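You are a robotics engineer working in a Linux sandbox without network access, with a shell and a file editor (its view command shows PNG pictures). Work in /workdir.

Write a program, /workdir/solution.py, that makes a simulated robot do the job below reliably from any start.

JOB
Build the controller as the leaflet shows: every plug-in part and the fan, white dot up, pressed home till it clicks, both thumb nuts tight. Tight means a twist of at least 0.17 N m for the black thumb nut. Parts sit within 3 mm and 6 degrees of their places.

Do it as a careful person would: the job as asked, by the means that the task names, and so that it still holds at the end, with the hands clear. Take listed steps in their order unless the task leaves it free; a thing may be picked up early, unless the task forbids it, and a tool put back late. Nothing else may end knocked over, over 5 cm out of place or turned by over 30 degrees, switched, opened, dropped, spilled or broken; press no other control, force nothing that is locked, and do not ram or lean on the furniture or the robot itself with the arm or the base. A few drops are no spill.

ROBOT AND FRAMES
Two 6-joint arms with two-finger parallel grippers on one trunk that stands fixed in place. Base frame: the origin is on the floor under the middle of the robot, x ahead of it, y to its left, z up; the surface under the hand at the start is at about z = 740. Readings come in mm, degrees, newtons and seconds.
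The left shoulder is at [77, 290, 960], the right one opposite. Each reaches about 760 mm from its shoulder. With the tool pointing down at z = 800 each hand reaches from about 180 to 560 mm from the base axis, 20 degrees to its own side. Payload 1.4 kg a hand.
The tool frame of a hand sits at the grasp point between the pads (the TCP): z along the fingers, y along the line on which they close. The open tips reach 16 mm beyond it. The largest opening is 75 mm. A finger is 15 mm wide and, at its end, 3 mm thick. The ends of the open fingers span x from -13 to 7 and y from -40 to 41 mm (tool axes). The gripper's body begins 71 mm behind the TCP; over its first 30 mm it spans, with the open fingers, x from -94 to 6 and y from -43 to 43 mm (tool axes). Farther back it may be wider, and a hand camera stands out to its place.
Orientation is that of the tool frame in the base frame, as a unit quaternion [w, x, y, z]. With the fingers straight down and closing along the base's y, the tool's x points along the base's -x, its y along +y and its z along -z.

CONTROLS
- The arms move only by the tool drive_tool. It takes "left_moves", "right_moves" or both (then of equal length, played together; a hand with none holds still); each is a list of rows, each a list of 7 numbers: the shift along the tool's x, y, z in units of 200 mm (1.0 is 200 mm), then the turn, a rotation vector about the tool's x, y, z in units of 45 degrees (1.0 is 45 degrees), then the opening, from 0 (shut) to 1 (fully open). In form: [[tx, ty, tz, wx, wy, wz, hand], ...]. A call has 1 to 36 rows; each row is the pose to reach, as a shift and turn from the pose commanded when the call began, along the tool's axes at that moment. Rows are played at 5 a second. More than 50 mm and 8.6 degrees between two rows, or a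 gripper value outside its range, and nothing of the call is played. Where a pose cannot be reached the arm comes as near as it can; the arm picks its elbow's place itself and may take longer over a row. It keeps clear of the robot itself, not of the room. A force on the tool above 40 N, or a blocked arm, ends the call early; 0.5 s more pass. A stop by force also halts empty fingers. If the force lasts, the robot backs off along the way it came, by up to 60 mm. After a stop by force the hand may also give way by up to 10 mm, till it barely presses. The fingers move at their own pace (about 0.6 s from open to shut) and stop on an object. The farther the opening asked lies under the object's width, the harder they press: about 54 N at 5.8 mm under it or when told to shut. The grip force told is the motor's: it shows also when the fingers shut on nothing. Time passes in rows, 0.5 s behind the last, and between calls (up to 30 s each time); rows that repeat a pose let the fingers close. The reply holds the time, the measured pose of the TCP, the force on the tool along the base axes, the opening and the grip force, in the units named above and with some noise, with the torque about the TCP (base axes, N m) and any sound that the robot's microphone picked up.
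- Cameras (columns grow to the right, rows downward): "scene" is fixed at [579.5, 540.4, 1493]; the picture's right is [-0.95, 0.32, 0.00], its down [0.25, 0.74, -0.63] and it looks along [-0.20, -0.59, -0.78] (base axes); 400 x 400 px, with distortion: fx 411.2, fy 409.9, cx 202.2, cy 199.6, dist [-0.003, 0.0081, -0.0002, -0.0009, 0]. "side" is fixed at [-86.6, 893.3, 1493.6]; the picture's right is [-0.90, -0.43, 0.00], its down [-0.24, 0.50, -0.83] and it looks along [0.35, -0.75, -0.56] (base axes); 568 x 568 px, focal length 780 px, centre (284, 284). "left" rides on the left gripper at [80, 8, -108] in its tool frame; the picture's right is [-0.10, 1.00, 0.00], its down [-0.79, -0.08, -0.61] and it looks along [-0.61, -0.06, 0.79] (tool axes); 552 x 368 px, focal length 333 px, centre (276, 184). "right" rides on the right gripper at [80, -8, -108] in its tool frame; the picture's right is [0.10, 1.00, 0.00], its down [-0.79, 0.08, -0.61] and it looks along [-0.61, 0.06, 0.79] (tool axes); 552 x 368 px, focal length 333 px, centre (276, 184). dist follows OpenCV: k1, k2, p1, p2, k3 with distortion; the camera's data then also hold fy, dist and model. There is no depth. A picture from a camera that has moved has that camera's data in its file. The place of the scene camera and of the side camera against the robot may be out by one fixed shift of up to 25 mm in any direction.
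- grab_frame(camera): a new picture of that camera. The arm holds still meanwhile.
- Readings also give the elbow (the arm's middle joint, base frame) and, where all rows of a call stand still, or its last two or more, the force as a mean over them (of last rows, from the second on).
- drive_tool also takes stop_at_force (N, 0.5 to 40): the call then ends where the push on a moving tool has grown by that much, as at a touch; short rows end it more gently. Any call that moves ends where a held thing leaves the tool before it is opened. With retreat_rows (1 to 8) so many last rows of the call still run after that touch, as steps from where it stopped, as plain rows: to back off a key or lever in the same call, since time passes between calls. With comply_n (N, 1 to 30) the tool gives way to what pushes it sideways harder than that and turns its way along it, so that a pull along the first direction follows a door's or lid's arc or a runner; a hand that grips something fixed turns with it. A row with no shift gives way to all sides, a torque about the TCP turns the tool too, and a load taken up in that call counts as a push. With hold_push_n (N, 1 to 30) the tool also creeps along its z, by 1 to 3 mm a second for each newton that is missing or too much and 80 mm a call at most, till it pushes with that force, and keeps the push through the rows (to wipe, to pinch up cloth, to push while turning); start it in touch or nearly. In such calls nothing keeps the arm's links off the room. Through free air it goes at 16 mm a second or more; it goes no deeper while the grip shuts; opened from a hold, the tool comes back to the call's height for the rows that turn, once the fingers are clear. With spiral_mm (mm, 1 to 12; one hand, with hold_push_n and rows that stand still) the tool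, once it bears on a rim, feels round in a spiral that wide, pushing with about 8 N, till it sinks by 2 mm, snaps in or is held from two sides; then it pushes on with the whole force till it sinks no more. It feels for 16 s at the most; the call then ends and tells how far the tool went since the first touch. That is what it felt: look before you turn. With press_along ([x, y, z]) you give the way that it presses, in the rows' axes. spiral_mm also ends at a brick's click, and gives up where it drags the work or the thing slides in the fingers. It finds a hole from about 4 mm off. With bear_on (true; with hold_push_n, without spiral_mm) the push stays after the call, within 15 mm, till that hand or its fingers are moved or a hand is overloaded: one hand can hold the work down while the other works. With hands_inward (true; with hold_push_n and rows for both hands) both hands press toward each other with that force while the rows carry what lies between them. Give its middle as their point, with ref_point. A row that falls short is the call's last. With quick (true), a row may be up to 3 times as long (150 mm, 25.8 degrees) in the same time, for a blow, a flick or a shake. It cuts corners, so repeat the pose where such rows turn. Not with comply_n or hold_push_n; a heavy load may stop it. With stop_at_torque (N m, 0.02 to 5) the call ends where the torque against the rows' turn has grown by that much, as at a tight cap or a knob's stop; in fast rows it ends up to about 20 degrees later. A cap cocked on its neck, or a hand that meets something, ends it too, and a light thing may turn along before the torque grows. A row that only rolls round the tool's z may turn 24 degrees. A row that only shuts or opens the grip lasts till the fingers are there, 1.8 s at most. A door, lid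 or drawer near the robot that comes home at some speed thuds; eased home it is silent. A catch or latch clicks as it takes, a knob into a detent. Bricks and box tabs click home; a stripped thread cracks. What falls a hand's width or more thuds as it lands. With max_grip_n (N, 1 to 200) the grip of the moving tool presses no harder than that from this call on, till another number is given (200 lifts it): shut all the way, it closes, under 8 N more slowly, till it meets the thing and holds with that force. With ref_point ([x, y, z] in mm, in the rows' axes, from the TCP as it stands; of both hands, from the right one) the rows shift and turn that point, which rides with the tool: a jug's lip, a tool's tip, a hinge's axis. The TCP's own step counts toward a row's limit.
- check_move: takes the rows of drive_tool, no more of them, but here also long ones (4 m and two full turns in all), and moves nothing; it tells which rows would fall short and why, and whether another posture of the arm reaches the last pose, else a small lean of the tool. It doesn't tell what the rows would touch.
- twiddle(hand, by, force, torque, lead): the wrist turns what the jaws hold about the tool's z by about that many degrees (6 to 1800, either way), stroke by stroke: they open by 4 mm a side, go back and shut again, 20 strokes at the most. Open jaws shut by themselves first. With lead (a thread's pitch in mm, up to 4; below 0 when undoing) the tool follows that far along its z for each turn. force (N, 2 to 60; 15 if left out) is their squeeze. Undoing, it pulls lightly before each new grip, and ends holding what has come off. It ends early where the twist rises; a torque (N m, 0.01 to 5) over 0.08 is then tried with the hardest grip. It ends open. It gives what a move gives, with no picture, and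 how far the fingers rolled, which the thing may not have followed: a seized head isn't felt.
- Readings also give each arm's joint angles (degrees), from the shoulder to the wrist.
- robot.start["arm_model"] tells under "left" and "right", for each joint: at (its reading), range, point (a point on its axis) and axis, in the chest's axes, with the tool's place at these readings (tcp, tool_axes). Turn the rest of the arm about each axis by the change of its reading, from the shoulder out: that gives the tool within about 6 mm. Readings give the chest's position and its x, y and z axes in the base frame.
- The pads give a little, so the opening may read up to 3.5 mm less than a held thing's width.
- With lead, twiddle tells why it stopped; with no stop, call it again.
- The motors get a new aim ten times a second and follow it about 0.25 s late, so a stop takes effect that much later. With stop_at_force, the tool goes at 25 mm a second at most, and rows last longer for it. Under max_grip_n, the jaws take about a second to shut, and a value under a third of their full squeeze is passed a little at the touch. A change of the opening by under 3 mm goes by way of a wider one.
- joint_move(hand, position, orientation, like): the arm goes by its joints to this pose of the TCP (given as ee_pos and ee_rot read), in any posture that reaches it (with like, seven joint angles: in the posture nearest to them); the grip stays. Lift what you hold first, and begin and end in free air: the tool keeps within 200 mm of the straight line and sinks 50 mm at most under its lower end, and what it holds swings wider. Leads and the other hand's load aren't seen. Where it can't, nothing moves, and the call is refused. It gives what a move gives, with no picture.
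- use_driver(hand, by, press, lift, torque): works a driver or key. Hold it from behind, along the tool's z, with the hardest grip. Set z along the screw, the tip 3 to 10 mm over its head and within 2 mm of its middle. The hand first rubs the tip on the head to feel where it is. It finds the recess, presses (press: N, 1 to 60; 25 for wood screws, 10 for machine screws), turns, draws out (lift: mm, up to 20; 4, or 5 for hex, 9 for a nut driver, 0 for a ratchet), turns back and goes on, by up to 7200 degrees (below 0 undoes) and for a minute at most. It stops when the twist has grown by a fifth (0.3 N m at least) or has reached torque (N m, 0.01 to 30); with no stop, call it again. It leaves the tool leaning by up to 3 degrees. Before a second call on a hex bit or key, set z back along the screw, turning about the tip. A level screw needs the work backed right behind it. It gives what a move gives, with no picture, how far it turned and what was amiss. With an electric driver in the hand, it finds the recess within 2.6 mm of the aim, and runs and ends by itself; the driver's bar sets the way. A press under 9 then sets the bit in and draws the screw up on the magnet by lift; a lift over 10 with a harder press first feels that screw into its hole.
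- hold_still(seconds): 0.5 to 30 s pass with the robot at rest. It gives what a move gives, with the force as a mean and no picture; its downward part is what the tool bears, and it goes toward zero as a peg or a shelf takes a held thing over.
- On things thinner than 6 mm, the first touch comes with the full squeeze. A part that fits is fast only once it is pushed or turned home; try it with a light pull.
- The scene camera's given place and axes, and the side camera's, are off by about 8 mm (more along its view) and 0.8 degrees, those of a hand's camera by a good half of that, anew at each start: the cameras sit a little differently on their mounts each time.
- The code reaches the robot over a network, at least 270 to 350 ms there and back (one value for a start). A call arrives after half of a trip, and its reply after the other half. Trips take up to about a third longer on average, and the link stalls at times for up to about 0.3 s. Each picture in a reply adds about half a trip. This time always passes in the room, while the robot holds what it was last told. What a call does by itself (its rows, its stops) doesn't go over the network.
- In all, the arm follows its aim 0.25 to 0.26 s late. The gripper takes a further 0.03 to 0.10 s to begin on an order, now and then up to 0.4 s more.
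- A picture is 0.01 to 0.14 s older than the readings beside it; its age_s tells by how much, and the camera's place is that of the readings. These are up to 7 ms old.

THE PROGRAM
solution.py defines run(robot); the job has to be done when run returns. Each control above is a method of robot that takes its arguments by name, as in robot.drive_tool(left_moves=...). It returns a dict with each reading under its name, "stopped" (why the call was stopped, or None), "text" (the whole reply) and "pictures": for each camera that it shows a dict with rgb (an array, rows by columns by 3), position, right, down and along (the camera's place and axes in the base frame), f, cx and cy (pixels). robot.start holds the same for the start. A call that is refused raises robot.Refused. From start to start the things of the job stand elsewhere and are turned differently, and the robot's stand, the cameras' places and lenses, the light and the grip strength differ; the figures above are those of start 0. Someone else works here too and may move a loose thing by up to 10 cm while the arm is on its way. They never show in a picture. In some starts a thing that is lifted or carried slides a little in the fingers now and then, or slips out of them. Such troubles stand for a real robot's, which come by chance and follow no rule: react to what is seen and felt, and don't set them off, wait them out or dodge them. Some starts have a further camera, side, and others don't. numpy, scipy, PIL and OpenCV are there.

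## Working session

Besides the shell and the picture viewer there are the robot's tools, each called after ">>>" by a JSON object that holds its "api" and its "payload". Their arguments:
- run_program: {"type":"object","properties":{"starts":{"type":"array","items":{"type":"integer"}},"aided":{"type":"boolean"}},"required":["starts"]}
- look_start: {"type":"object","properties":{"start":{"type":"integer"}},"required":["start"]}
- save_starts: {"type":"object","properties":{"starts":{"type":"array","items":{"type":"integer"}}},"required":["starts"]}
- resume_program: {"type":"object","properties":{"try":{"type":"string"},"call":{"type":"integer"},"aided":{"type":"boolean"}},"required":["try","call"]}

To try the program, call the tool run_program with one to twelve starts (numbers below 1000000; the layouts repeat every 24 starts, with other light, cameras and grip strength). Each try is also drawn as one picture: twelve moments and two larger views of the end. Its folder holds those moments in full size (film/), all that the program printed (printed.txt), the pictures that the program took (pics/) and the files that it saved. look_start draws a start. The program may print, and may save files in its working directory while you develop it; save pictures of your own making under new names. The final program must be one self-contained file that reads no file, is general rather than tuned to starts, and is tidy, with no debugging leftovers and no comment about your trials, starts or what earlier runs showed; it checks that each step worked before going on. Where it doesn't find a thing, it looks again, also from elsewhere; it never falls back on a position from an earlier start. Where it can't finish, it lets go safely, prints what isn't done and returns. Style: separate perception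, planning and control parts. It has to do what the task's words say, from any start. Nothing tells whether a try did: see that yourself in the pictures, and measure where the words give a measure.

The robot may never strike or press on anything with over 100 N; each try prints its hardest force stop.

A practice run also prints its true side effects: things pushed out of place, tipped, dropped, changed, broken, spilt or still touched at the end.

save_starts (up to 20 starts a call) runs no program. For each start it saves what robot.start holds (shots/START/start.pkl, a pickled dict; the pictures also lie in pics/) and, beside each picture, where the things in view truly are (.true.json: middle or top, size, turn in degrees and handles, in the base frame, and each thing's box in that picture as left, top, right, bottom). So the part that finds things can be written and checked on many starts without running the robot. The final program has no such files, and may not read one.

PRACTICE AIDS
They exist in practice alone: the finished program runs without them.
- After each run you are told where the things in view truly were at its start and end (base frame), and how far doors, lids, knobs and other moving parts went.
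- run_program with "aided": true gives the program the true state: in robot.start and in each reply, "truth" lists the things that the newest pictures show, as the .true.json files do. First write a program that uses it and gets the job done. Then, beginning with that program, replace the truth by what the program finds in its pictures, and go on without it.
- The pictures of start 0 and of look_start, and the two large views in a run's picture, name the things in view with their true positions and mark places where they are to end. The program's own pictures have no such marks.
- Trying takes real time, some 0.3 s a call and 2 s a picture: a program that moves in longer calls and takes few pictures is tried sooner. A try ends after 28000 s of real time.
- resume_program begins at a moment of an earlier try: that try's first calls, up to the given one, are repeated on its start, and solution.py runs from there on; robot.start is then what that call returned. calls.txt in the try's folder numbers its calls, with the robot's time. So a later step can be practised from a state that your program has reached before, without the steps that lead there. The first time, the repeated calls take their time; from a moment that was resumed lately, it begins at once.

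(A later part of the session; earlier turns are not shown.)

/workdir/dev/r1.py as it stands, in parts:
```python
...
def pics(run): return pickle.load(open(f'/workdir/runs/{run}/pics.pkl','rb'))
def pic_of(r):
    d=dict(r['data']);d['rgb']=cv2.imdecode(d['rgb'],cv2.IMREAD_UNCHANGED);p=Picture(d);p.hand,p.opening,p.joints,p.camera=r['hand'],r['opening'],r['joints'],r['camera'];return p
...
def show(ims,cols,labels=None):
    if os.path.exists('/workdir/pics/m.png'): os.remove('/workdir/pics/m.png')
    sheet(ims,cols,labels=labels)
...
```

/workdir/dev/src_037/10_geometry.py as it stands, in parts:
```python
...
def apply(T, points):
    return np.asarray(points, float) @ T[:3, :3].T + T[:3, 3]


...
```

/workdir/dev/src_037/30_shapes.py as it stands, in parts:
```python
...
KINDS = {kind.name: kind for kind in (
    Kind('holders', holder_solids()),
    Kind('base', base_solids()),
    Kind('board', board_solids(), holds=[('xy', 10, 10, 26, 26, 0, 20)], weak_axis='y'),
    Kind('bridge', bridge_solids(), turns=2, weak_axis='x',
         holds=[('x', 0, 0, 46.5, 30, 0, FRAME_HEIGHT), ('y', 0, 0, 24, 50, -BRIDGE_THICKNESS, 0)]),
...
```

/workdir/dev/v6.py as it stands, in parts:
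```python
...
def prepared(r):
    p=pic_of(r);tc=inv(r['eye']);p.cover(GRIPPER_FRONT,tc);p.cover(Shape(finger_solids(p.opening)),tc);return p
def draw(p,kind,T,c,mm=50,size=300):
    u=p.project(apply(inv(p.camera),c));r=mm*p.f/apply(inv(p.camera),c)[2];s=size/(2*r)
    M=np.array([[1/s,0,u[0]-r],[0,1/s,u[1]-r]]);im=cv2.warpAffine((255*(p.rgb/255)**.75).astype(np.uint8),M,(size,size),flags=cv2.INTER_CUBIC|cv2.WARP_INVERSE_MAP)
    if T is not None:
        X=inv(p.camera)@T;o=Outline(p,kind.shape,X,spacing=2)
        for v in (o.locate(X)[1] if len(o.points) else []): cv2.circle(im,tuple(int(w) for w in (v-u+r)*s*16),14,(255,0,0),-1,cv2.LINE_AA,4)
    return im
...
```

>>> {"api": "run_program", "payload": {"starts": [132,133,134,135,136,137,138,139,140,141,142,143], "aided": false}}

```text
start 132: the program ran to its end; ended at 1741 s after 835 calls; force stops 0; side effects: none; picture: runs/037_start132/film.png
truly, at the start (base frame, mm): grey controller base middle [411.0, -73.0, 788.0], turned -90.0 degrees; green main board middle [551.0, -105.0, 768.0], turned -90.0 degrees; white spacer middle [413.0, 179.0, 771.0], turned -62.0 degrees; white spacer middle [302.0, 150.0, 762.0], turned -157.0 degrees; grey fan bridge middle [377.0, -309.0, 761.0], turned -90.0 degrees; processor module middle [304.0, 266.0, 749.0], turned -171.0 degrees; purple driver module middle [315.0, -24.0, 750.0], turned -158.0 degrees; purple driver module middle [351.0, 193.0, 759.0], turned 71.0 degrees; purple driver module middle [310.0, 127.0, 748.0], turned 174.0 degrees; yellow relay middle [582.0, 206.0, 760.0], turned 43.0 degrees; red fuse middle [631.0, 197.0, 750.0], turned -107.0 degrees; orange terminal middle [275.0, -140.0, 751.0], turned 29.0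 degrees; orange terminal middle [425.0, 145.0, 760.0], turned 12.0 degrees; black thumb nut middle [285.0, -223.0, 747.0], turned -38.0 degrees; black thumb nut middle [440.0, -257.0, 756.0], turned 61.0 degrees; black fan middle [464.0, -314.0, 759.0], turned 123.0 degrees
truly, at the end (base frame, mm): grey controller base middle [411.0, -73.0, 788.0], turned -90.0 degrees; green main board middle [412.0, -73.0, 776.0], turned -90.0 degrees; white spacer middle [418.0, 19.0, 789.0], turned -64.0 degrees; white spacer middle [417.0, -165.0, 789.0], turned -126.0 degrees; grey fan bridge middle [418.0, -74.0, 816.0], turned -90.0 degrees; processor module middle [446.0, -29.0, 777.0], turned -91.0 degrees; purple driver module middle [379.0, -43.0, 778.0], turned 90.0 degrees; purple driver module middle [380.0, -7.0, 778.0], turned -90.0 degrees; purple driver module middle [379.0, -79.0, 778.0], turned -90.0 degrees; yellow relay middle [447.0, -125.0, 779.0], turned 90.0 degrees; red fuse middle [413.0, -127.0, 778.0], turned -90.0 degrees; orange terminal middle [375.0, -153.0, 779.0], turned 90.0 degrees; orange terminal middle [375.0, -117.0, 779.0], turned 90.0 degrees; black thumb nut middle [417.0, -165.0, 822.0], turned 37.0 degrees; black thumb nut middle [418.0, 19.0, 822.0], turned 158.0 degrees; black fan middle [418.0, -74.0, 825.0], turned 180.0 degrees
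Trying again: the fingers missed the fuse.
The controller is built.

start 133: the program ran to its end; ended at 1750 s after 874 calls; force stops 0; side effects: none; picture: runs/037_start133/film.png
truly, at the start (base frame, mm): grey controller base middle [361.0, -73.0, 788.0], turned -90.0 degrees; green main board middle [501.0, -105.0, 768.0], turned -90.0 degrees; white spacer middle [270.0, 240.0, 762.0], turned 67.0 degrees; white spacer middle [366.0, 191.0, 771.0], turned 27.0 degrees; grey fan bridge middle [327.0, -309.0, 761.0], turned -90.0 degrees; processor module middle [300.0, 122.0, 758.0], turned -17.0 degrees; purple driver module middle [369.0, 90.0, 759.0], turned 178.0 degrees; purple driver module middle [236.0, 89.0, 750.0], turned -73.0 degrees; purple driver module middle [560.0, 210.0, 759.0], turned -63.0 degrees; yellow relay middle [459.0, 153.0, 760.0], turned 63.0 degrees; red fuse middle [556.0, 168.0, 759.0], turned -58.0 degrees; orange terminal middle [305.0, 260.0, 751.0], turned -66.0 degrees; orange terminal middle [256.0, -44.0, 751.0], turned 84.0 degrees; black thumb nut middle [461.0, -363.0, 756.0], turned 57.0 degrees; black thumb nut middle [416.0, -233.0, 756.0], turned 86.0 degrees; black fan middle [240.0, -213.0, 750.0], turned -148.0 degrees
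truly, at the end (base frame, mm): grey controller base middle [362.0, -72.0, 788.0], turned -90.0 degrees; green main board middle [361.0, -72.0, 776.0], turned -90.0 degrees; white spacer middle [368.0, 19.0, 789.0], turned 139.0 degrees; white spacer middle [368.0, -164.0, 789.0], turned -91.0 degrees; grey fan bridge middle [368.0, -72.0, 816.0], turned 90.0 degrees; processor module middle [396.0, -28.0, 777.0], turned -90.0 degrees; purple driver module middle [329.0, -78.0, 778.0], turned 89.0 degrees; purple driver module middle [330.0, -6.0, 778.0], turned -90.0 degrees; purple driver module middle [330.0, -42.0, 778.0], turned -90.0 degrees; yellow relay middle [397.0, -124.0, 779.0], turned -90.0 degrees; red fuse middle [363.0, -126.0, 778.0], turned -90.0 degrees; orange terminal middle [325.0, -116.0, 779.0], turned -90.0 degrees; orange terminal middle [325.0, -152.0, 779.0], turned 90.0 degrees; black thumb nut middle [368.0, 20.0, 822.0], turned -114.0 degrees; black thumb nut middle [368.0, -164.0, 822.0], turned 78.0 degrees; black fan middle [368.0, -72.0, 825.0], turned 0.0 degrees
Trying again: the nut did not go onto the posts.
The controller is built.

start 134: the program ran to its end; ended at 1254 s after 585 calls; force stops 0; side effects: none; picture: runs/037_start134/film.png
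truly, at the start (base frame, mm): grey controller base middle [411.0, -73.0, 788.0], turned -90.0 degrees; green main board middle [551.0, -105.0, 768.0], turned -90.0 degrees; white spacer middle [341.0, 102.0, 771.0], turned -168.0 degrees; white spacer middle [423.0, 77.0, 771.0], turned 88.0 degrees; grey fan bridge middle [377.0, -309.0, 761.0], turned -90.0 degrees; processor module middle [602.0, 190.0, 758.0], turned -72.0 degrees; purple driver module middle [386.0, 192.0, 759.0], turned 90.0 degrees; purple driver module middle [285.0, -81.0, 750.0], turned -170.0 degrees; purple driver module middle [317.0, 275.0, 750.0], turned -155.0 degrees; yellow relay middle [655.0, 195.0, 751.0], turned 143.0 degrees; red fuse middle [275.0, 221.0, 750.0], turned 10.0 degrees; orange terminal middle [413.0, 114.0, 760.0], turned 85.0 degrees; orange terminal middle [488.0, 139.0, 760.0], turned -93.0 degrees; black thumb nut middle [511.0, -250.0, 756.0], turned 87.0 degrees; black thumb nut middle [461.0, -225.0, 756.0], turned 158.0 degrees; black fan middle [291.0, -256.0, 750.0], turned 84.0 degrees
truly, at the end (base frame, mm): grey controller base middle [411.0, -73.0, 788.0], turned -90.0 degrees; green main board middle [412.0, -72.0, 776.0], turned -90.0 degrees; white spacer middle [417.0, 20.0, 789.0], turned 86.0 degrees; white spacer middle [418.0, -165.0, 789.0], turned 133.0 degrees; grey fan bridge middle [418.0, -73.0, 816.0], turned -90.0 degrees; processor module middle [446.0, -28.0, 777.0], turned -90.0 degrees; purple driver module middle [380.0, -6.0, 778.0], turned 91.0 degrees; purple driver module middle [380.0, -42.0, 778.0], turned -89.0 degrees; purple driver module middle [380.0, -78.0, 778.0], turned 91.0 degrees; yellow relay middle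 [448.0, -124.0, 780.0], turned 89.0 degrees; red fuse middle [414.0, -126.0, 778.0], turned -90.0 degrees; orange terminal middle [376.0, -152.0, 779.0], turned 90.0 degrees; orange terminal middle [376.0, -116.0, 779.0], turned -90.0 degrees; black thumb nut middle [418.0, -164.0, 822.0], turned 83.0 degrees; black thumb nut middle [417.0, 20.0, 822.0], turned -57.0 degrees; black fan middle [418.0, -73.0, 825.0], turned -180.0 degrees
The controller is built.

start 135: the program ran to its end; ended at 1347 s after 696 calls; force stops 0; side effects: none; picture: runs/037_start135/film.png
truly, at the start (base frame, mm): grey controller base middle [361.0, -73.0, 788.0], turned -90.0 degrees; green main board middle [501.0, -105.0, 768.0], turned -90.0 degrees; white spacer middle [266.0, -4.0, 762.0], turned 72.0 degrees; white spacer middle [542.0, 210.0, 771.0], turned -151.0 degrees; grey fan bridge middle [327.0, -309.0, 761.0], turned -90.0 degrees; processor module middle [614.0, 230.0, 749.0], turned 82.0 degrees; purple driver module middle [214.0, 91.0, 750.0], turned -138.0 degrees; purple driver module middle [269.0, 69.0, 750.0], turned -4.0 degrees; purple driver module middle [545.0, 163.0, 759.0], turned 25.0 degrees; yellow relay middle [330.0, 153.0, 760.0], turned -180.0 degrees; red fuse middle [364.0, 159.0, 759.0], turned -89.0 degrees; orange terminal middle [309.0, 189.0, 760.0], turned -29.0 degrees; orange terminal middle [330.0, 291.0, 751.0], turned 100.0 degrees; black thumb nut middle [396.0, -292.0, 756.0], turned 77.0 degrees; black thumb nut middle [414.0, -240.0, 756.0], turned 118.0 degrees; black fan middle [249.0, -262.0, 750.0], turned 126.0 degrees
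truly, at the end (base frame, mm): grey controller base middle [361.0, -73.0, 788.0], turned -90.0 degrees; green main board middle [361.0, -73.0, 776.0], turned -90.0 degrees; white spacer middle [367.0, -166.0, 789.0], turned 119.0 degrees; white spacer middle [367.0, 19.0, 789.0], turned 148.0 degrees; grey fan bridge middle [368.0, -74.0, 816.0], turned 90.0 degrees; processor module middle [395.0, -29.0, 777.0], turned -90.0 degrees; purple driver module middle [329.0, -79.0, 778.0], turned -90.0 degrees; purple driver module middle [329.0, -7.0, 778.0], turned -90.0 degrees; purple driver module middle [329.0, -43.0, 778.0], turned -90.0 degrees; yellow relay middle [397.0, -125.0, 779.0], turned 90.0 degrees; red fuse middle [363.0, -128.0, 778.0], turned -89.0 degrees; orange terminal middle [325.0, -118.0, 779.0], turned -90.0 degrees; orange terminal middle [325.0, -154.0, 779.0], turned 90.0 degrees; black thumb nut middle [367.0, -165.0, 822.0], turned 163.0 degrees; black thumb nut middle [367.0, 19.0, 822.0], turned -158.0 degrees; black fan middle [368.0, -74.0, 825.0], turned -90.0 degrees
Trying again: the nut is no longer there.
The controller is built.

start 136: the program ran to its end; ended at 1410 s after 717 calls; force stops 0; side effects: none; picture: runs/037_start136/film.png
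truly, at the start (base frame, mm): grey controller base middle [411.0, -73.0, 788.0], turned -90.0 degrees; green main board middle [551.0, -105.0, 768.0], turned -90.0 degrees; white spacer middle [272.0, 130.0, 762.0], turned -65.0 degrees; white spacer middle [317.0, 68.0, 762.0], turned -105.0 degrees; grey fan bridge middle [377.0, -309.0, 761.0], turned -90.0 degrees; processor module middle [692.0, 187.0, 749.0], turned -44.0 degrees; purple driver module middle [370.0, 205.0, 759.0], turned -173.0 degrees; purple driver module middle [290.0, 186.0, 750.0], turned 88.0 degrees; purple driver module middle [420.0, 174.0, 759.0], turned -163.0 degrees; yellow relay middle [471.0, -205.0, 760.0], turned 95.0 degrees; red fuse middle [421.0, 245.0, 750.0], turned 67.0 degrees; orange terminal middle [336.0, 186.0, 760.0], turned -60.0 degrees; orange terminal middle [265.0, 74.0, 751.0], turned -29.0 degrees; black thumb nut middle [301.0, -127.0, 747.0], turned 149.0 degrees; black thumb nut middle [461.0, -362.0, 756.0], turned -113.0 degrees; black fan middle [291.0, -208.0, 750.0], turned 50.0 degrees
truly, at the end (base frame, mm): grey controller base middle [413.0, -73.0, 788.0], turned -90.0 degrees; green main board middle [413.0, -73.0, 776.0], turned -90.0 degrees; white spacer middle [419.0, 19.0, 789.0], turned -95.0 degrees; white spacer middle [418.0, -166.0, 789.0], turned 12.0 degrees; grey fan bridge middle [419.0, -73.0, 816.0], turned 90.0 degrees; processor module middle [447.0, -29.0, 777.0], turned -90.0 degrees; purple driver module middle [381.0, -42.0, 778.0], turned 90.0 degrees; purple driver module middle [382.0, -6.0, 778.0], turned 90.0 degrees; purple driver module middle [381.0, -78.0, 778.0], turned 91.0 degrees; yellow relay middle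 [449.0, -125.0, 779.0], turned 90.0 degrees; orange terminal middle [377.0, -117.0, 779.0], turned -90.0 degrees; orange terminal middle [376.0, -152.0, 779.0], turned -90.0 degrees; black thumb nut middle [419.0, 19.0, 822.0], turned 155.0 degrees; black thumb nut middle [418.0, -165.0, 822.0], turned -86.0 degrees; black fan middle [419.0, -73.0, 825.0], turned 90.0 degrees; green cloth middle [558.0, 332.0, 759.0], its own corners [[596.0, 390.0, 741.0], [658.0, 354.0, 743.0], [492.0, 309.0, 741.0], [527.0, 402.0, 743.0]], 24% lying open
The controller is built.

start 137: the program ran to its end; ended at 1343 s after 649 calls; force stops 0; side effects: none; picture: runs/037_start137/film.png
truly, at the start (base frame, mm): grey controller base middle [411.0, -123.0, 788.0], turned -90.0 degrees; green main board middle [551.0, -155.0, 768.0], turned -90.0 degrees; white spacer middle [341.0, 76.0, 771.0], turned 58.0 degrees; white spacer middle [536.0, 161.0, 771.0], turned -5.0 degrees; grey fan bridge middle [377.0, -359.0, 761.0], turned -90.0 degrees; processor module middle [570.0, 100.0, 758.0], turned -90.0 degrees; purple driver module middle [400.0, 217.0, 750.0], turned -105.0 degrees; purple driver module middle [419.0, 122.0, 759.0], turned -48.0 degrees; purple driver module middle [268.0, -99.0, 750.0], turned -165.0 degrees; yellow relay middle [388.0, 27.0, 760.0], turned -38.0 degrees; red fuse middle [299.0, 69.0, 750.0], turned 140.0 degrees; orange terminal middle [420.0, 80.0, 760.0], turned -120.0 degrees; orange terminal middle [336.0, 144.0, 760.0], turned 60.0 degrees; black thumb nut middle [282.0, -234.0, 747.0], turned -68.0 degrees; black thumb nut middle [485.0, -293.0, 756.0], turned 108.0 degrees; black fan middle [459.0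, -378.0, 759.0], turned 19.0 degrees
truly, at the end (base frame, mm): grey controller base middle [412.0, -124.0, 788.0], turned -90.0 degrees; green main board middle [412.0, -124.0, 776.0], turned -90.0 degrees; white spacer middle [417.0, -31.0, 789.0], turned 101.0 degrees; white spacer middle [418.0, -216.0, 789.0], turned -4.0 degrees; grey fan bridge middle [418.0, -124.0, 816.0], turned 90.0 degrees; processor module middle [446.0, -81.0, 777.0], turned -90.0 degrees; purple driver module middle [380.0, -94.0, 778.0], turned 90.0 degrees; purple driver module middle [380.0, -58.0, 778.0], turned -90.0 degrees; purple driver module middle [380.0, -130.0, 778.0], turned 90.0 degrees; yellow relay middle [448.0, -177.0, 779.0], turned -90.0 degrees; red fuse middle [414.0, -178.0, 778.0], turned 90.0 degrees; orange terminal middle [376.0, -169.0, 779.0], turned -90.0 degrees; orange terminal middle [376.0, -205.0, 779.0], turned 89.0 degrees; black thumb nut middle [418.0, -32.0, 822.0], turned -24.0 degrees; black thumb nut middle [418.0, -216.0, 822.0], turned 115.0 degrees; black fan middle [418.0, -124.0, 825.0], turned 90.0 degrees
The controller is built.

start 138: the program ran to its end; ended at 1859 s after 882 calls; force stops 0; side effects: none; picture: runs/037_start138/film.png
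truly, at the start (base frame, mm): grey controller base middle [361.0, -73.0, 788.0], turned -90.0 degrees; green main board middle [501.0, -105.0, 768.0], turned -90.0 degrees; white spacer middle [307.0, 201.0, 771.0], turned -179.0 degrees; white spacer middle [297.0, 83.0, 771.0], turned -162.0 degrees; grey fan bridge middle [327.0, -309.0, 761.0], turned -90.0 degrees; processor module middle [628.0, 199.0, 749.0], turned -95.0 degrees; purple driver module middle [355.0, 70.0, 759.0], turned -144.0 degrees; purple driver module middle [317.0, 151.0, 759.0], turned 136.0 degrees; purple driver module middle [598.0, 51.0, 750.0], turned 5.0 degrees; yellow relay middle [556.0, 175.0, 760.0], turned 5.0 degrees; red fuse middle [209.0, -68.0, 750.0], turned 163.0 degrees; orange terminal middle [501.0, 194.0, 755.0], turned 94.0 degrees; orange terminal middle [473.0, 43.0, 760.0], turned -5.0 degrees; black thumb nut middle [397.0, -220.0, 756.0], turned -97.0 degrees; black thumb nut middle [215.0, -210.0, 747.0], turned 34.0 degrees; black fan middle [418.0, -375.0, 759.0], turned 161.0 degrees
truly, at the end (base frame, mm): grey controller base middle [361.0, -73.0, 788.0], turned -90.0 degrees; green main board middle [360.0, -73.0, 776.0], turned -90.0 degrees; white spacer middle [367.0, -165.0, 789.0], turned -117.0 degrees; white spacer middle [367.0, 19.0, 789.0], turned 167.0 degrees; grey fan bridge middle [367.0, -73.0, 816.0], turned 90.0 degrees; processor module middle [394.0, -29.0, 777.0], turned -90.0 degrees; purple driver module middle [328.0, -43.0, 778.0], turned 90.0 degrees; purple driver module middle [328.0, -7.0, 778.0], turned 90.0 degrees; purple driver module middle [328.0, -79.0, 778.0], turned 90.0 degrees; yellow relay middle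 [396.0, -125.0, 779.0], turned -90.0 degrees; red fuse middle [362.0, -126.0, 778.0], turned 90.0 degrees; orange terminal middle [324.0, -153.0, 779.0], turned 91.0 degrees; orange terminal middle [324.0, -117.0, 779.0], turned -90.0 degrees; black thumb nut middle [367.0, -165.0, 822.0], turned 6.0 degrees; black thumb nut middle [367.0, 19.0, 822.0], turned -85.0 degrees; black fan middle [367.0, -73.0, 825.0], turned -90.0 degrees
Trying again: the nut is no longer there.
Trying again: no nut was found.
The controller is built.

start 139: the program ran to its end; ended at 1773 s after 859 calls; force stops 0; side effects: none; picture: runs/037_start139/film.png
truly, at the start (base frame, mm): grey controller base middle [461.0, -23.0, 788.0], turned -90.0 degrees; green main board middle [601.0, -55.0, 768.0], turned -90.0 degrees; white spacer middle [366.0, 25.0, 762.0], turned 82.0 degrees; white spacer middle [459.0, 207.0, 771.0], turned 39.0 degrees; grey fan bridge middle [427.0, -259.0, 761.0], turned -90.0 degrees; processor module middle [670.0, 245.0, 756.0], turned 1.0 degrees; purple driver module middle [323.0, 109.0, 750.0], turned -177.0 degrees; purple driver module middle [320.0, -10.0, 750.0], turned 146.0 degrees; purple driver module middle [458.0, 154.0, 759.0], turned 7.0 degrees; yellow relay middle [367.0, 100.0, 751.0], turned 162.0 degrees; red fuse middle [386.0, 202.0, 759.0], turned 9.0 degrees; orange terminal middle [580.0, 261.0, 760.0], turned 80.0 degrees; orange terminal middle [363.0, 295.0, 751.0], turned 16.0 degrees; black thumb nut middle [323.0, -116.0, 747.0], turned -168.0 degrees; black thumb nut middle [635.0, -310.0, 756.0], turned 158.0 degrees; black fan middle [501.0, -201.0, 759.0], turned 120.0 degrees
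truly, at the end (base frame, mm): grey controller base middle [462.0, -23.0, 788.0], turned -90.0 degrees; green main board middle [462.0, -23.0, 776.0], turned -90.0 degrees; white spacer middle [468.0, 69.0, 789.0], turned -8.0 degrees; white spacer middle [468.0, -116.0, 789.0], turned 63.0 degrees; grey fan bridge middle [469.0, -24.0, 816.0], turned -90.0 degrees; processor module middle [496.0, 21.0, 777.0], turned -90.0 degrees; purple driver module middle [430.0, 43.0, 778.0], turned 90.0 degrees; purple driver module middle [430.0, 7.0, 778.0], turned -91.0 degrees; purple driver module middle [430.0, -29.0, 778.0], turned -90.0 degrees; yellow relay middle [498.0, -75.0, 779.0], turned 90.0 degrees; orange terminal middle [426.0, -67.0, 779.0], turned 89.0 degrees; orange terminal middle [426.0, -103.0, 779.0], turned 90.0 degrees; black thumb nut middle [468.0, -115.0, 822.0], turned -137.0 degrees; black thumb nut middle [468.0, 69.0, 822.0], turned -1.0 degrees; black fan middle [469.0, -24.0, 825.0], turned 90.0 degrees; green cloth middle [608.0, 382.0, 759.0], its own corners [[646.0, 440.0, 741.0], [708.0, 404.0, 743.0], [542.0, 359.0, 741.0], [577.0, 452.0, 743.0]], 23% lying open
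Trying again: the fingers missed the processor.
Trying again: the fingers missed the processor.
The controller is built.

start 140: the program ran to its end; ended at 1402 s after 707 calls; force stops 0; side effects: none; picture: runs/037_start140/film.png
truly, at the start (base frame, mm): grey controller base middle [461.0, -23.0, 788.0], turned -90.0 degrees; green main board middle [601.0, -55.0, 768.0], turned -90.0 degrees; white spacer middle [450.0, 183.0, 771.0], turned 127.0 degrees; white spacer middle [526.0, 173.0, 771.0], turned -176.0 degrees; grey fan bridge middle [427.0, -259.0, 761.0], turned -90.0 degrees; processor module middle [368.0, 175.0, 749.0], turned 96.0 degrees; purple driver module middle [430.0, 284.0, 750.0], turned 48.0 degrees; purple driver module middle [663.0, 234.0, 759.0], turned 149.0 degrees; purple driver module middle [481.0, 131.0, 759.0], turned 62.0 degrees; yellow relay middle [620.0, 125.0, 761.0], turned -90.0 degrees; red fuse middle [360.0, 285.0, 750.0], turned 44.0 degrees; orange terminal middle [437.0, 115.0, 760.0], turned -67.0 degrees; orange terminal middle [533.0, 252.0, 760.0], turned -41.0 degrees; black thumb nut middle [479.0, -176.0, 756.0], turned -4.0 degrees; black thumb nut middle [647.0, -317.0, 756.0], turned -173.0 degrees; black fan middle [513.0, -300.0, 759.0], turned -118.0 degrees
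truly, at the end (base frame, mm): grey controller base middle [462.0, -23.0, 788.0], turned -90.0 degrees; green main board middle [462.0, -23.0, 776.0], turned -90.0 degrees; white spacer middle [468.0, -115.0, 789.0], turned 172.0 degrees; white spacer middle [468.0, 70.0, 789.0], turned 126.0 degrees; grey fan bridge middle [468.0, -23.0, 816.0], turned -90.0 degrees; processor module middle [496.0, 21.0, 777.0], turned -90.0 degrees; purple driver module middle [430.0, 7.0, 778.0], turned 90.0 degrees; purple driver module middle [430.0, -29.0, 778.0], turned 90.0 degrees; purple driver module middle [431.0, 43.0, 778.0], turned -91.0 degrees; yellow relay middle [498.0, -76.0, 779.0], turned -90.0 degrees; red fuse middle [464.0, -78.0, 778.0], turned -90.0 degrees; orange terminal middle [425.0, -103.0, 779.0], turned -90.0 degrees; orange terminal middle [426.0, -67.0, 779.0], turned -91.0 degrees; black thumb nut middle [468.0, -115.0, 822.0], turned 147.0 degrees; black thumb nut middle [468.0, 69.0, 822.0], turned 93.0 degrees; black fan middle [468.0, -23.0, 825.0], turned 0.0 degrees
Trying again: the processor is no longer there.
The controller is built.

start 141: the program ran to its end; ended at 1774 s after 835 calls; force stops 0; side effects: none; picture: runs/037_start141/film.png
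truly, at the start (base frame, mm): grey controller base middle [411.0, -123.0, 788.0], turned -90.0 degrees; green main board middle [551.0, -155.0, 768.0], turned -90.0 degrees; white spacer middle [255.0, -91.0, 762.0], turned -51.0 degrees; white spacer middle [267.0, 46.0, 762.0], turned -18.0 degrees; grey fan bridge middle [377.0, -359.0, 761.0], turned -90.0 degrees; processor module middle [670.0, 120.0, 749.0], turned -31.0 degrees; purple driver module middle [392.0, 206.0, 750.0], turned 67.0 degrees; purple driver module middle [303.0, 65.0, 750.0], turned -78.0 degrees; purple driver module middle [573.0, 150.0, 759.0], turned -40.0 degrees; yellow relay middle [373.0, 88.0, 760.0], turned -40.0 degrees; red fuse middle [280.0, -32.0, 750.0], turned 8.0 degrees; orange terminal middle [346.0, 159.0, 760.0], turned 46.0 degrees; orange terminal middle [458.0, 102.0, 759.0], turned 3.0 degrees; black thumb nut middle [439.0, -315.0, 756.0], turned 11.0 degrees; black thumb nut middle [265.0, -266.0, 747.0], turned -65.0 degrees; black fan middle [457.0, -442.0, 759.0], turned 13.0 degrees
truly, at the end (base frame, mm): grey controller base middle [411.0, -122.0, 788.0], turned -90.0 degrees; green main board middle [412.0, -122.0, 776.0], turned -90.0 degrees; white spacer middle [418.0, -214.0, 789.0], turned 160.0 degrees; white spacer middle [417.0, -30.0, 789.0], turned 11.0 degrees; grey fan bridge middle [418.0, -123.0, 816.0], turned 90.0 degrees; processor module middle [446.0, -78.0, 777.0], turned -90.0 degrees; purple driver module middle [380.0, -128.0, 778.0], turned -90.0 degrees; purple driver module middle [380.0, -56.0, 778.0], turned -89.0 degrees; purple driver module middle [380.0, -92.0, 778.0], turned -90.0 degrees; yellow relay middle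 [448.0, -173.0, 779.0], turned -90.0 degrees; red fuse middle [414.0, -176.0, 778.0], turned 90.0 degrees; orange terminal middle [376.0, -202.0, 779.0], turned 90.0 degrees; black thumb nut middle [417.0, -30.0, 822.0], turned 160.0 degrees; black thumb nut middle [418.0, -214.0, 822.0], turned -43.0 degrees; black fan middle [418.0, -123.0, 825.0], turned 90.0 degrees; green cloth middle [557.0, 282.0, 758.0], its own corners [[596.0, 340.0, 741.0], [658.0, 305.0, 743.0], [491.0, 260.0, 741.0], [526.0, 354.0, 743.0]], 24% lying open
The controller is built.

start 142: the program ran to its end; ended at 1658 s after 757 calls; force stops 0; side effects: none; picture: runs/037_start142/film.png
truly, at the start (base frame, mm): grey controller base middle [411.0, -123.0, 788.0], turned -90.0 degrees; green main board middle [551.0, -155.0, 768.0], turned -90.0 degrees; white spacer middle [628.0, 100.0, 762.0], turned -121.0 degrees; white spacer middle [483.0, 55.0, 771.0], turned 9.0 degrees; grey fan bridge middle [377.0, -359.0, 761.0], turned -90.0 degrees; processor module middle [423.0, 116.0, 758.0], turned -88.0 degrees; purple driver module middle [315.0, 79.0, 750.0], turned 174.0 degrees; purple driver module middle [285.0, -18.0, 750.0], turned 83.0 degrees; purple driver module middle [361.0, 97.0, 759.0], turned -118.0 degrees; yellow relay middle [372.0, 25.0, 760.0], turned 90.0 degrees; red fuse middle [533.0, -7.0, 759.0], turned -9.0 degrees; orange terminal middle [324.0, 24.0, 751.0], turned -128.0 degrees; orange terminal middle [297.0, -129.0, 751.0], turned -116.0 degrees; black thumb nut middle [467.0, -296.0, 756.0], turned -133.0 degrees; black thumb nut middle [452.0, -439.0, 756.0], turned 51.0 degrees; black fan middle [311.0, -303.0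, 755.0], turned 110.0 degrees
truly, at the end (base frame, mm): grey controller base middle [411.0, -123.0, 788.0], turned -90.0 degrees; green main board middle [410.0, -123.0, 776.0], turned -90.0 degrees; white spacer middle [418.0, -31.0, 789.0], turned 179.0 degrees; white spacer middle [417.0, -216.0, 789.0], turned -97.0 degrees; grey fan bridge middle [417.0, -122.0, 816.0], turned 90.0 degrees; processor module middle [445.0, -80.0, 778.0], turned -90.0 degrees; purple driver module middle [378.0, -93.0, 778.0], turned 90.0 degrees; purple driver module middle [378.0, -129.0, 778.0], turned 90.0 degrees; purple driver module middle [378.0, -57.0, 778.0], turned -90.0 degrees; yellow relay middle [446.0, -175.0, 779.0], turned 90.0 degrees; red fuse middle [412.0, -177.0, 778.0], turned 90.0 degrees; orange terminal middle [374.0, -167.0, 779.0], turned -90.0 degrees; orange terminal middle [374.0, -204.0, 779.0], turned -90.0 degrees; black thumb nut middle [416.0, -215.0, 822.0], turned -158.0 degrees; black thumb nut middle [417.0, -31.0, 822.0], turned 83.0 degrees; black fan middle [417.0, -122.0, 825.0], turned 90.0 degrees
Trying again: a thing has slipped out of the fingers.
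Trying again: the fan did not click home.
The controller is built.

start 143: the program ran to its end; ended at 1577 s after 777 calls; force stops 0; side effects: none; picture: runs/037_start143/film.png
truly, at the start (base frame, mm): grey controller base middle [461.0, -23.0, 788.0], turned -90.0 degrees; green main board middle [601.0, -55.0, 768.0], turned -90.0 degrees; white spacer middle [654.0, 239.0, 771.0], turned -135.0 degrees; white spacer middle [526.0, 147.0, 771.0], turned 166.0 degrees; grey fan bridge middle [427.0, -259.0, 761.0], turned -90.0 degrees; processor module middle [380.0, 171.0, 756.0], turned -2.0 degrees; purple driver module middle [435.0, 260.0, 759.0], turned -17.0 degrees; purple driver module middle [321.0, 142.0, 750.0], turned 107.0 degrees; purple driver module middle [537.0, 228.0, 759.0], turned 96.0 degrees; yellow relay middle [311.0, 255.0, 751.0], turned -116.0 degrees; red fuse middle [421.0, 340.0, 750.0], turned 174.0 degrees; orange terminal middle [450.0, 204.0, 760.0], turned -8.0 degrees; orange terminal middle [365.0, 264.0, 751.0], turned 140.0 degrees; black thumb nut middle [335.0, -148.0, 747.0], turned 114.0 degrees; black thumb nut middle [617.0, -306.0, 756.0], turned 96.0 degrees; black fan middle [525.0, -295.0, 759.0], turned 162.0 degrees
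truly, at the end (base frame, mm): grey controller base middle [463.0, -22.0, 788.0], turned -90.0 degrees; green main board middle [463.0, -22.0, 776.0], turned -90.0 degrees; white spacer middle [470.0, 70.0, 789.0], turned 149.0 degrees; white spacer middle [468.0, -114.0, 789.0], turned 160.0 degrees; grey fan bridge middle [469.0, -21.0, 816.0], turned -90.0 degrees; processor module middle [498.0, 23.0, 777.0], turned -90.0 degrees; purple driver module middle [431.0, -28.0, 778.0], turned -91.0 degrees; purple driver module middle [432.0, 9.0, 778.0], turned 90.0 degrees; purple driver module middle [432.0, 45.0, 778.0], turned 91.0 degrees; yellow relay middle [499.0, -73.0, 780.0], turned -90.0 degrees; red fuse middle [465.0, -76.0, 778.0], turned 90.0 degrees; orange terminal middle [427.0, -66.0, 779.0], turned -90.0 degrees; orange terminal middle [427.0, -102.0, 779.0], turned 90.0 degrees; black thumb nut middle [468.0, -114.0, 822.0], turned 131.0 degrees; black thumb nut middle [469.0, 70.0, 822.0], turned -102.0 degrees; black fan middle [469.0, -21.0, 825.0], turned -180.0 degrees
Trying again: a thing has slipped out of the fingers.
The controller is built.
```

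```bash
cd /workdir/runs; ls 037_start141/film | tail -4; grep -c "heard: snap" 037_*/log.txt | tr '\n' ' '; echo; grep -h "ROUTE" 037_*/log.txt | awk '{split($5,a,"/"); if (a[2]<8) print}' | cut -c1-130 | head -20; for s in 037_*; do echo -n "$s "; grep "turn3 " $s/log.txt | awk '{for(i=1;i<=NF;i++) if($i ~ /^Tz/) {t=substr($i,3); if (t>0.28) printf "%s ", t}}'; echo; done; grep -n "PRINT" 037_start1{33,38,42,39}/log.txt
```

```text
08_1046s.png
09_1221s.png
10_1519s.png
11_1774s.png
037_start132/log.txt:9 037_start133/log.txt:9 037_start134/log.txt:9 037_start135/log.txt:9 037_start136/log.txt:9 037_start137/log.txt:9 037_start138/log.txt:9 037_start139/log.txt:9 037_start140/log.txt:9 037_start141/log.txt:9 037_start142/log.txt:9 037_start143/log.txt:9 
037_start132 0.35 0.31 0.42 
037_start133 0.55 0.3 0.43 
037_start134 0.29 0.37 0.34 
037_start135 0.33 0.43 0.4 
037_start136 0.34 0.6 
037_start137 0.34 0.33 0.3 0.38 
037_start138 0.36 0.3 0.34 
037_start139 0.3 0.32 0.32 0.45 0.37 
037_start140 0.36 0.3 0.33 0.34 
037_start141 0.29 0.33 0.33 
037_start142 0.52 0.39 
037_start143 0.4 0.34 
037_start133/log.txt:351:PRINT Trying again: the nut did not go onto the posts.
037_start133/log.txt:402:PRINT The controller is built.
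037_start138/log.txt:297:PRINT Trying again: the nut is no longer there.
037_start138/log.txt:366:PRINT Trying again: no nut was found.
037_start138/log.txt:451:PRINT The controller is built.
037_start142/log.txt:306:PRINT Trying again: a thing has slipped out of the fingers.
037_start142/log.txt:332:PRINT Trying again: the fan did not click home.
037_start142/log.txt:351:PRINT The controller is built.
037_start139/log.txt:62:PRINT Trying again: the fingers missed the processor.
037_start139/log.txt:82:PRINT Trying again: the fingers missed the processor.
037_start139/log.txt:388:PRINT The controller is built.
```

```bash
cd /workdir/runs; sed -n 282,375p 037_start133/log.txt | cut -c1-130 | grep -v "look#" | head -70; echo ======; sed -n 288,410p 037_start138/log.txt | cut -c1-130 | grep -v "turn\|look#[0-9]* c[0-9]* [lr] [a-z ]" | head -70
```

```text
    push4 c541 [-0.8 -2.  10.4]  F[0 0 6] Tz0.01 w23.8  
    push4 c542 [-0.7 -1.4 10.4]  F[0 1 9] Tz0.0 w23.8  
    push4 c551 [ 3.7 -1.3 10.9]  F[-1 -1  1] Tz-0.01 w23.8  
    push4 c552 [ 3.3 -0.8 10.4]  F[0 1 9] Tz-0.02 w23.8  
    push4 c561 [-1.2  1.2 11. ]  F[-1 -1  2] Tz-0.01 w23.8  
    push4 c562 [-0.7  2.  10.7]  F[-1 -2  5] Tz-0.01 w23.8  
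    push4 c569 [-1.1 -1.1 10.1]  F[0 1 7] Tz-0.02 w23.8  
    push4 c570 [-1.5 -2.  10.6]  F[ 0 -2  1] Tz0.01 w23.8  
    push4 c584 [1.8 3.8 9.5]  F[0 1 9] Tz0.01 w23.8  
    push4 c585 [1.6 4.2 9.8]  F[-1  2  4] Tz0.0 w23.8  
    push4 c596 [-2.  -1.2 10.8]  F[-1 -1  2] Tz-0.01 w23.8  
    push4 c597 [-1.4 -0.4 10.4]  F[0 2 8] Tz0.01 w23.8  
    push4 c612 [ 3.6 -1.5 10.7]  F[-2 -1  0] Tz0.03 w23.8  
    push4 c613 [ 2.8 -1.8 10.5]  F[-1  1  8] Tz-0.05 w23.8  
    push4 c622 [-0.2  3.9 10.9]  F[0 1 5] Tz-0.01 w23.8  
    push4 c623 [-0.3  3.8 11.1]  F[-2 -2  2] Tz0.01 w23.8  
    push4 c634 [-1.7 -3.4 10.7]  F[1 2 7] Tz0.0 w23.6  
    push4 c635 [-1.5 -3.  10.9]  F[-2 -1  1] Tz0.03 w23.8  
    push4 c645 [ 2.5  0.9 10.6]  F[-2 -1  3] Tz0.03 w23.6  
    push4 c646 [ 2.4  1.  10.5]  F[ 0 -1  6] Tz0.01 w23.6  
    push4 c655 [-0.1  0.8 11. ]  F[-1 -1  3] Tz-0.01 w23.6  
    push4 c656 [-1.1  1.5 10.7]  F[0 1 8] Tz-0.01 w23.6  
    push4 c665 [-0.4 -2.9 10.3]  F[-1 -2  1] Tz0.0 w23.6  
    push4 c666 [-0.5 -2.9  9.8]  F[-1 -1  5] Tz0.0 w23.6  
    push4 c677 [ 1.3  5.5 10.9]  F[0 2 7] Tz-0.04 w23.6  
    push4 c678 [ 1.3  5.3 11.1]  F[-1  0  2] Tz-0.01 w23.6  
    push4 c688 [-2.  -2.1 10.3]  F[-1  0  7] Tz0.03 w23.6  
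    push4 c689 [-2.1 -1.6 10.5]  F[ 0 -2  1] Tz0.0 w23.6  
    push4 c701 [ 3.9 -1.5 10.8]  F[-2  0  2] Tz0.0 w23.6  
    push4 c702 [ 3.7 -0.8 10.5]  F[0 0 9] Tz0.02 w23.6  
    push4 c710 [-1.4  4.  11.1]  F[ 0 -2  0] Tz0.04 w23.6  
    push4 c711 [-1.4  4.3 10.7]  F[0 1 6] Tz-0.01 w23.6  
    push4 c724 [-0.9 -4.7 10.6]  F[-1 -2  2] Tz0.0 w23.6  
    push4 c725 [-1.2 -4.8 10.7]  F[0 0 2] Tz0.0 w23.6  
    push4 c732 [ 1.7  4.7 10.2]  F[0 1 8] Tz0.0 w23.6  
    push4 c733 [ 1.6  4.3 10.5]  F[-1 -2  4] Tz0.01 w23.6  
    push4 c743 [-1.9  0.8 10.2]  F[0 2 8] Tz-0.01 w23.6  
    push4 c744 [-2.4  1.  10.2]  F[0 1 8] Tz0.01 w23.6  
PRINT Trying again: the nut did not go onto the posts.
    push4 c752 [380.5  93.1 -65. ]  F[0 1 7] Tz0.02 w23.6  
== nut c755 t1456 cpu92
   identify nut [ 465. -363.  755.] -> [ 466. -363.  758.] merit 1.65 tilt 0
  enter nut [ 466. -362.  756.] m1.65 
  pick c759 right final=True w23.7 at[ 466. -362.  769.] lean0 q[-14.  45.  92.  44.  90.  74.] grasp[-0.   0.  19.8] open8 risk1.
   close w23.6
   shut w23.6 off [ 0.5  0.  -0.1] 
    push4 c775 [ 0.1 -1.   6. ]  F[-1 -2  3] Tz0.03 w23.6  
    turn28 [-0.6 -2.5  5.7] F[1 2 4] Tz0.06 w23.4  
    turn28 [ 0.7 -1.7  4.3] F[1 1 2] Tz0.01 w23.0  
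    turn28 [-0.2 -1.9  2.9] F[-1  0  0] Tz0.0 w22.2  
    turn28 [-0.1 -2.   4.9] F[-2 -2  1] Tz0.06 w22.2  
    turn28 [ 0.3 -1.8  2. ] F[1 1 2] Tz0.05 w22.2  
    turn28 [-0.1 -1.5  1.7] F[1 1 2] Tz0.01 w22.4  
    turn28 [-0.7 -2.2  0.8] F[0 1 2] Tz0.04 w23.0  
    turn28 [-0.  -1.8  0.9] F[0 0 1] Tz0.02 w23.4  
    turn28 [-0.8 -2.   1.5] F[ 0 -1  5] Tz0.05 w23.6  
   ! c820 F[-1 -1  0] Tz-0.02 w23.8  25 (right hand): the torque grew by the amount asked 
    turn28 [ 0.7 -1.5 -0.8] F[-1 -1  0] Tz-0.02 w23.8  25 (right hand): the torque grew by the amount asked 
======
   left at [-0.2  0.   0.  -0.   0.2 -0. ] True 
== nut c559 t1138 cpu101
   identify nut [ 214. -215.  747.] -> [ 212. -215.  748.] merit 1.67 tilt 0
  enter nut [ 212. -216.  747.] m1.67 
  pick c563 right final=False w23.7 at[ 218. -218.  761.] lean30 q[  9.  38. 126.  42.  74.  27.] grasp[ 6.5  0.  21.5] open8 risk
PRINT Trying again: the nut is no longer there.
== nut c566 t1175 cpu121
   identify nut [ 212. -216.  747.] -> [ 212. -216.  747.] merit 0.00 tilt 0
   identify nut [ 213. -275.  747.] -> [ 213. -275.  747.] merit 0.96 tilt 0
  SEARCH nut
   identify nut [ 215. -276.  747.] -> [ 215. -276.  747.] merit 0.00 tilt 0
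   identify nut [ 166. -242.  752.] -> [ 166. -241.  752.] merit 0.31 tilt 90
   identify nut [ 215. -275.  747.] -> [ 215. -275.  747.] merit 0.00 tilt 0
   identify nut [ 166. -242.  752.] -> [ 166. -242.  747.] merit 0.00 tilt 0
   identify nut [361. -76. 824.] -> [365. -79. 822.] merit 0.64 tilt 180
   identify nut [432. 244. 746.] -> [432. 244. 747.] merit 0.00 tilt 0
   identify nut [159. 455. 752.] -> [159. 455. 747.] merit 0.00 tilt 0
   identify nut [ 216. -272.  748.] -> [ 216. -272.  747.] merit 0.00 tilt 0
   identify nut [ 168. -188.  752.] -> [ 166. -198.  752.] merit 0.71 tilt 86
   identify nut [174. 185. 752.] -> [170. 174. 752.] merit 0.46 tilt 90
   identify nut [165. 153. 751.] -> [168. 144. 752.] merit 0.54 tilt 90
   identify nut [ 164. -149.  747.] -> [ 161. -160.  747.] merit 0.25 tilt 180
  search -> False
PRINT Trying again: no nut was found.
== nut c677 t1390 cpu144
  SEARCH nut
   ROUTE c705 right room 25/12/15 [  4.  23. 125.  51.  87.   5.] [ -4.  11. 137.  46.  70. -63.]
   identify nut [ 215. -275.  747.] -> [ 213. -276.  748.] merit 0.73 tilt 0
  enter nut [ 213. -274.  749.] m1.06 
  search -> True
  pick c707 right final=False w23.7 at[ 215. -283.  762.] lean40 q[ -18.   18.  149.   32.   53. -103.] grasp[10.8  0.  18.1] open
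   close w24.8
   shut w24.8 off [-0.2  2.5 -0.5] 
   ROUTE c717 right room 15/11/25 [ -18.   10.  146.   44.   52. -103.] [-27.  59.  76.  55.  51.  76.]
   look#174 c719 r *nut43 fan80 
    push4 c722 [364.7 138.9 -60.8]  F[-1  0  5] Tz0.01 w24.8  
== nut c726 t1481 cpu159
   identify nut [ 500. -357.  760.] -> [ 503. -358.  760.] merit 1.78 tilt 90
  enter nut [ 503. -358.  760.] m1.78 
  pick c730 right final=False w23.7 at[ 502. -369.  770.] lean40 q[-26.  71.  58.  67.  52.  66.] grasp[-10.2   0.   18. ] open10 
   close w22.0
   shut w22.0 off [-0.2 -1.6  0.5] 
   look#178 c741 r *nut88 
    push4 c744 [370.2 138.1 -63.8]  F[-2  3  4] Tz0.04 w22.0  
== nut c747 t1530 cpu174
   identify nut [ 499. -362.  756.] -> [ 497. -363.  756.] merit 1.87 tilt 0
  enter nut [ 497. -362.  756.] m1.87 
  pick c751 right final=True w23.7 at[ 497. -362.  769.] lean0 q[ -3.  52.  79.  49.  88. -72.] grasp[-0.   0.  19.8] open8 risk1.
```

View /workdir/runs/037_start141/film/11_1774s.png

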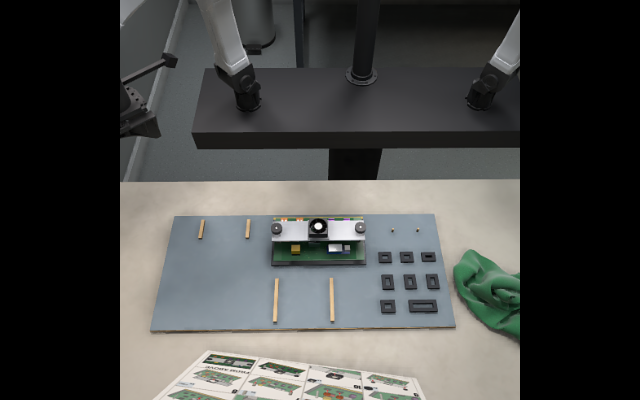

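```bash
cd /workdir/dev; sed -n 297,403p ../runs/037_start138/log.txt | grep -B2 "identify nut \[ 21" | cut -c1-110; sed -n 262,286p ../runs/037_start133/log.txt | cut -c1-170; sed -n 286,362p ../runs/037_start133/log.txt | grep "look#" | cut -c1-70 | sed -n '1,4p;24,32p'
```

```text
   look#108 c568 r  
   look#109 c570 r  
   identify nut [ 212. -216.  747.] -> [ 212. -216.  747.] merit 0.00 tilt 0
   look#110 c572 r  
   identify nut [ 213. -275.  747.] -> [ 213. -275.  747.] merit 0.96 tilt 0
--
   look#114 c582 r  
   look#115 c584 r  
   identify nut [ 215. -276.  747.] -> [ 215. -276.  747.] merit 0.00 tilt 0
--
   look#129 c614 r  
   look#130 c616 r  
   identify nut [ 215. -275.  747.] -> [ 215. -275.  747.] merit 0.00 tilt 0
--
   look#151 c660 r  
   look#152 c662 r  
   identify nut [ 216. -272.  748.] -> [ 216. -272.  747.] merit 0.00 tilt 0
--
   ROUTE c705 right room 25/12/15 [  4.  23. 125.  51.  87.   5.] [ -4.  11. 137.  46.  70. -63.]
   look#172 c707 r  
   identify nut [ 215. -275.  747.] -> [ 213. -276.  748.] merit 0.73 tilt 0
   look#84 c481 r *nut36 bri57 boa84 bas64 hol95 
   look#85 c486 r *nut45 bri52 boa70 bas74 hol95 
   look#86 c491 r *nut45 bri54 boa84 bas87 hol95 
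    push4 c494 [ 0.1  0.8 11.4]  F[0 0 8] Tz0.03 w23.8  
    push4 c495 [-0.4  0.9 11.8]  F[0 0 2] Tz-0.02 w23.8  
   look#87 c499 r *nut44 bri45 boa55 bas65 hol92/21 
    push4 c502 [ 1.3 -0.6 12.1]  F[-1 -1  0] Tz0.0 w23.8  
    push4 c503 [ 1.1 -0.1 11.4]  F[-1  1  8] Tz0.01 w23.8  
   look#88 c507 r *nut48 bri58/11 boa73 bas68 hol95 
    push4 c510 [ 1.1 -0.1 10.9]  F[-1 -2  2] Tz0.0 w23.8  
    push4 c511 [ 0.7  0.1 10.6]  F[-1  0  8] Tz0.01 w23.8  
   look#89 c516 r *nut47 bri52 boa85 bas90 hol95 
    push4 c519 [-0.1 -0.2 10.8]  F[0 0 7] Tz0.03 w23.8  
    push4 c520 [-0.4 -0.5 11.2]  F[-1  0  0] Tz-0.01 w23.8  
   look#90 c524 r *nut48 bri48 boa58 bas84 hol94 
   look#91 c527 r *nut48 bri57 boa88 bas84 hol96 
    push4 c530 [ 0.1  2.5 11.4]  F[0 2 7] Tz0.02 w23.8  
    push4 c531 [-0.2  2.6 11.6]  F[0 0 4] Tz0.0 w23.8  
   look#92 c536 r *nut47 bri57/19 boa74 bas62 hol95 
   look#93 c538 r *nut47 bri55 boa91 bas87 hol96 
    push4 c541 [-0.8 -2.  10.4]  F[0 0 6] Tz0.01 w23.8  
    push4 c542 [-0.7 -1.4 10.4]  F[0 1 9] Tz0.0 w23.8  
   look#94 c548 r *nut50 bri52 boa59 bas46 hol96/22 
    push4 c551 [ 3.7 -1.3 10.9]  F[-1 -1  1] Tz-0.01 w23.8  
    push4 c552 [ 3.3 -0.8 10.4]  F[0 1 9] Tz-0.02 w23.8  
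   look#95 c558 r *nut51 bri56 boa82 bas69 hol95 
   look#96 c567 r *nut50 bri51 boa81 bas78 hol96 
   look#97 c576 r *nut48 bri55 boa84 bas83 hol96 
   look#98 c579 r *nut47 bri55 boa62 bas87 hol95 
   look#118 c698 r *nut47 bri53 boa80 bas63 hol95 
   look#119 c707 r *nut52 bri64 boa88 bas91 hol96 
   look#120 c716 r *nut51 bri54 boa52 bas64 hol95 
   look#121 c719 r *nut56 bri59 boa56 bas70 hol96 
   look#122 c721 r *nut55 bri58 boa41 bas60 hol96 
   look#123 c729 r *nut48 bri53 boa81 bas83 hol95 
   look#124 c740 r *nut61 bri56 boa83 bas68 hol96 
   look#125 c749 r *nut84 
   look#126 c757 r  
```

```bash
cd /workdir/dev; sed -n 254,262p ../runs/037_start133/log.txt | cut -c1-190; cat > i6.py <<'E'
from v7 import *
k=KINDS['nut'];ims=[]
P=pics('037_start138');c=np.array([214,-275,747.])
for i in (110,114,115,129,130,151,152,172):
    p=prepared(P[i]);ims.append(draw(p,k,None,c,60,230))
P=pics('037_start133')
for i in (84,86,118,125):
    r=P[i];p=pic_of(r);T=[T for n,T,h,b in r['things'] if h][0];ims.append(draw(p,k,T,apply(T,k.shape.middle),26,230))
show(ims,4)
E
timeout 200 python3 i6.py
```

```text
   look#81 c468 r  
   look#82 c470 r bas64 
   identify nut [ 465. -366.  755.] -> [ 466. -366.  758.] merit 1.60 tilt 0
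  enter nut [ 466. -364.  756.] m1.60 
  pick c470 right final=True w23.7 at[ 466. -364.  769.] lean0 q[ -3.  47.  89.  45.  90. -66.] grasp[-0.   0.  19.8] open8 risk1.1
   look#83 c472 r nut84 
   close w23.8
   shut w23.8 off [-0.1  0.9 -0.7] 
   look#84 c481 r *nut36 bri57 boa84 bas64 hol95 
```

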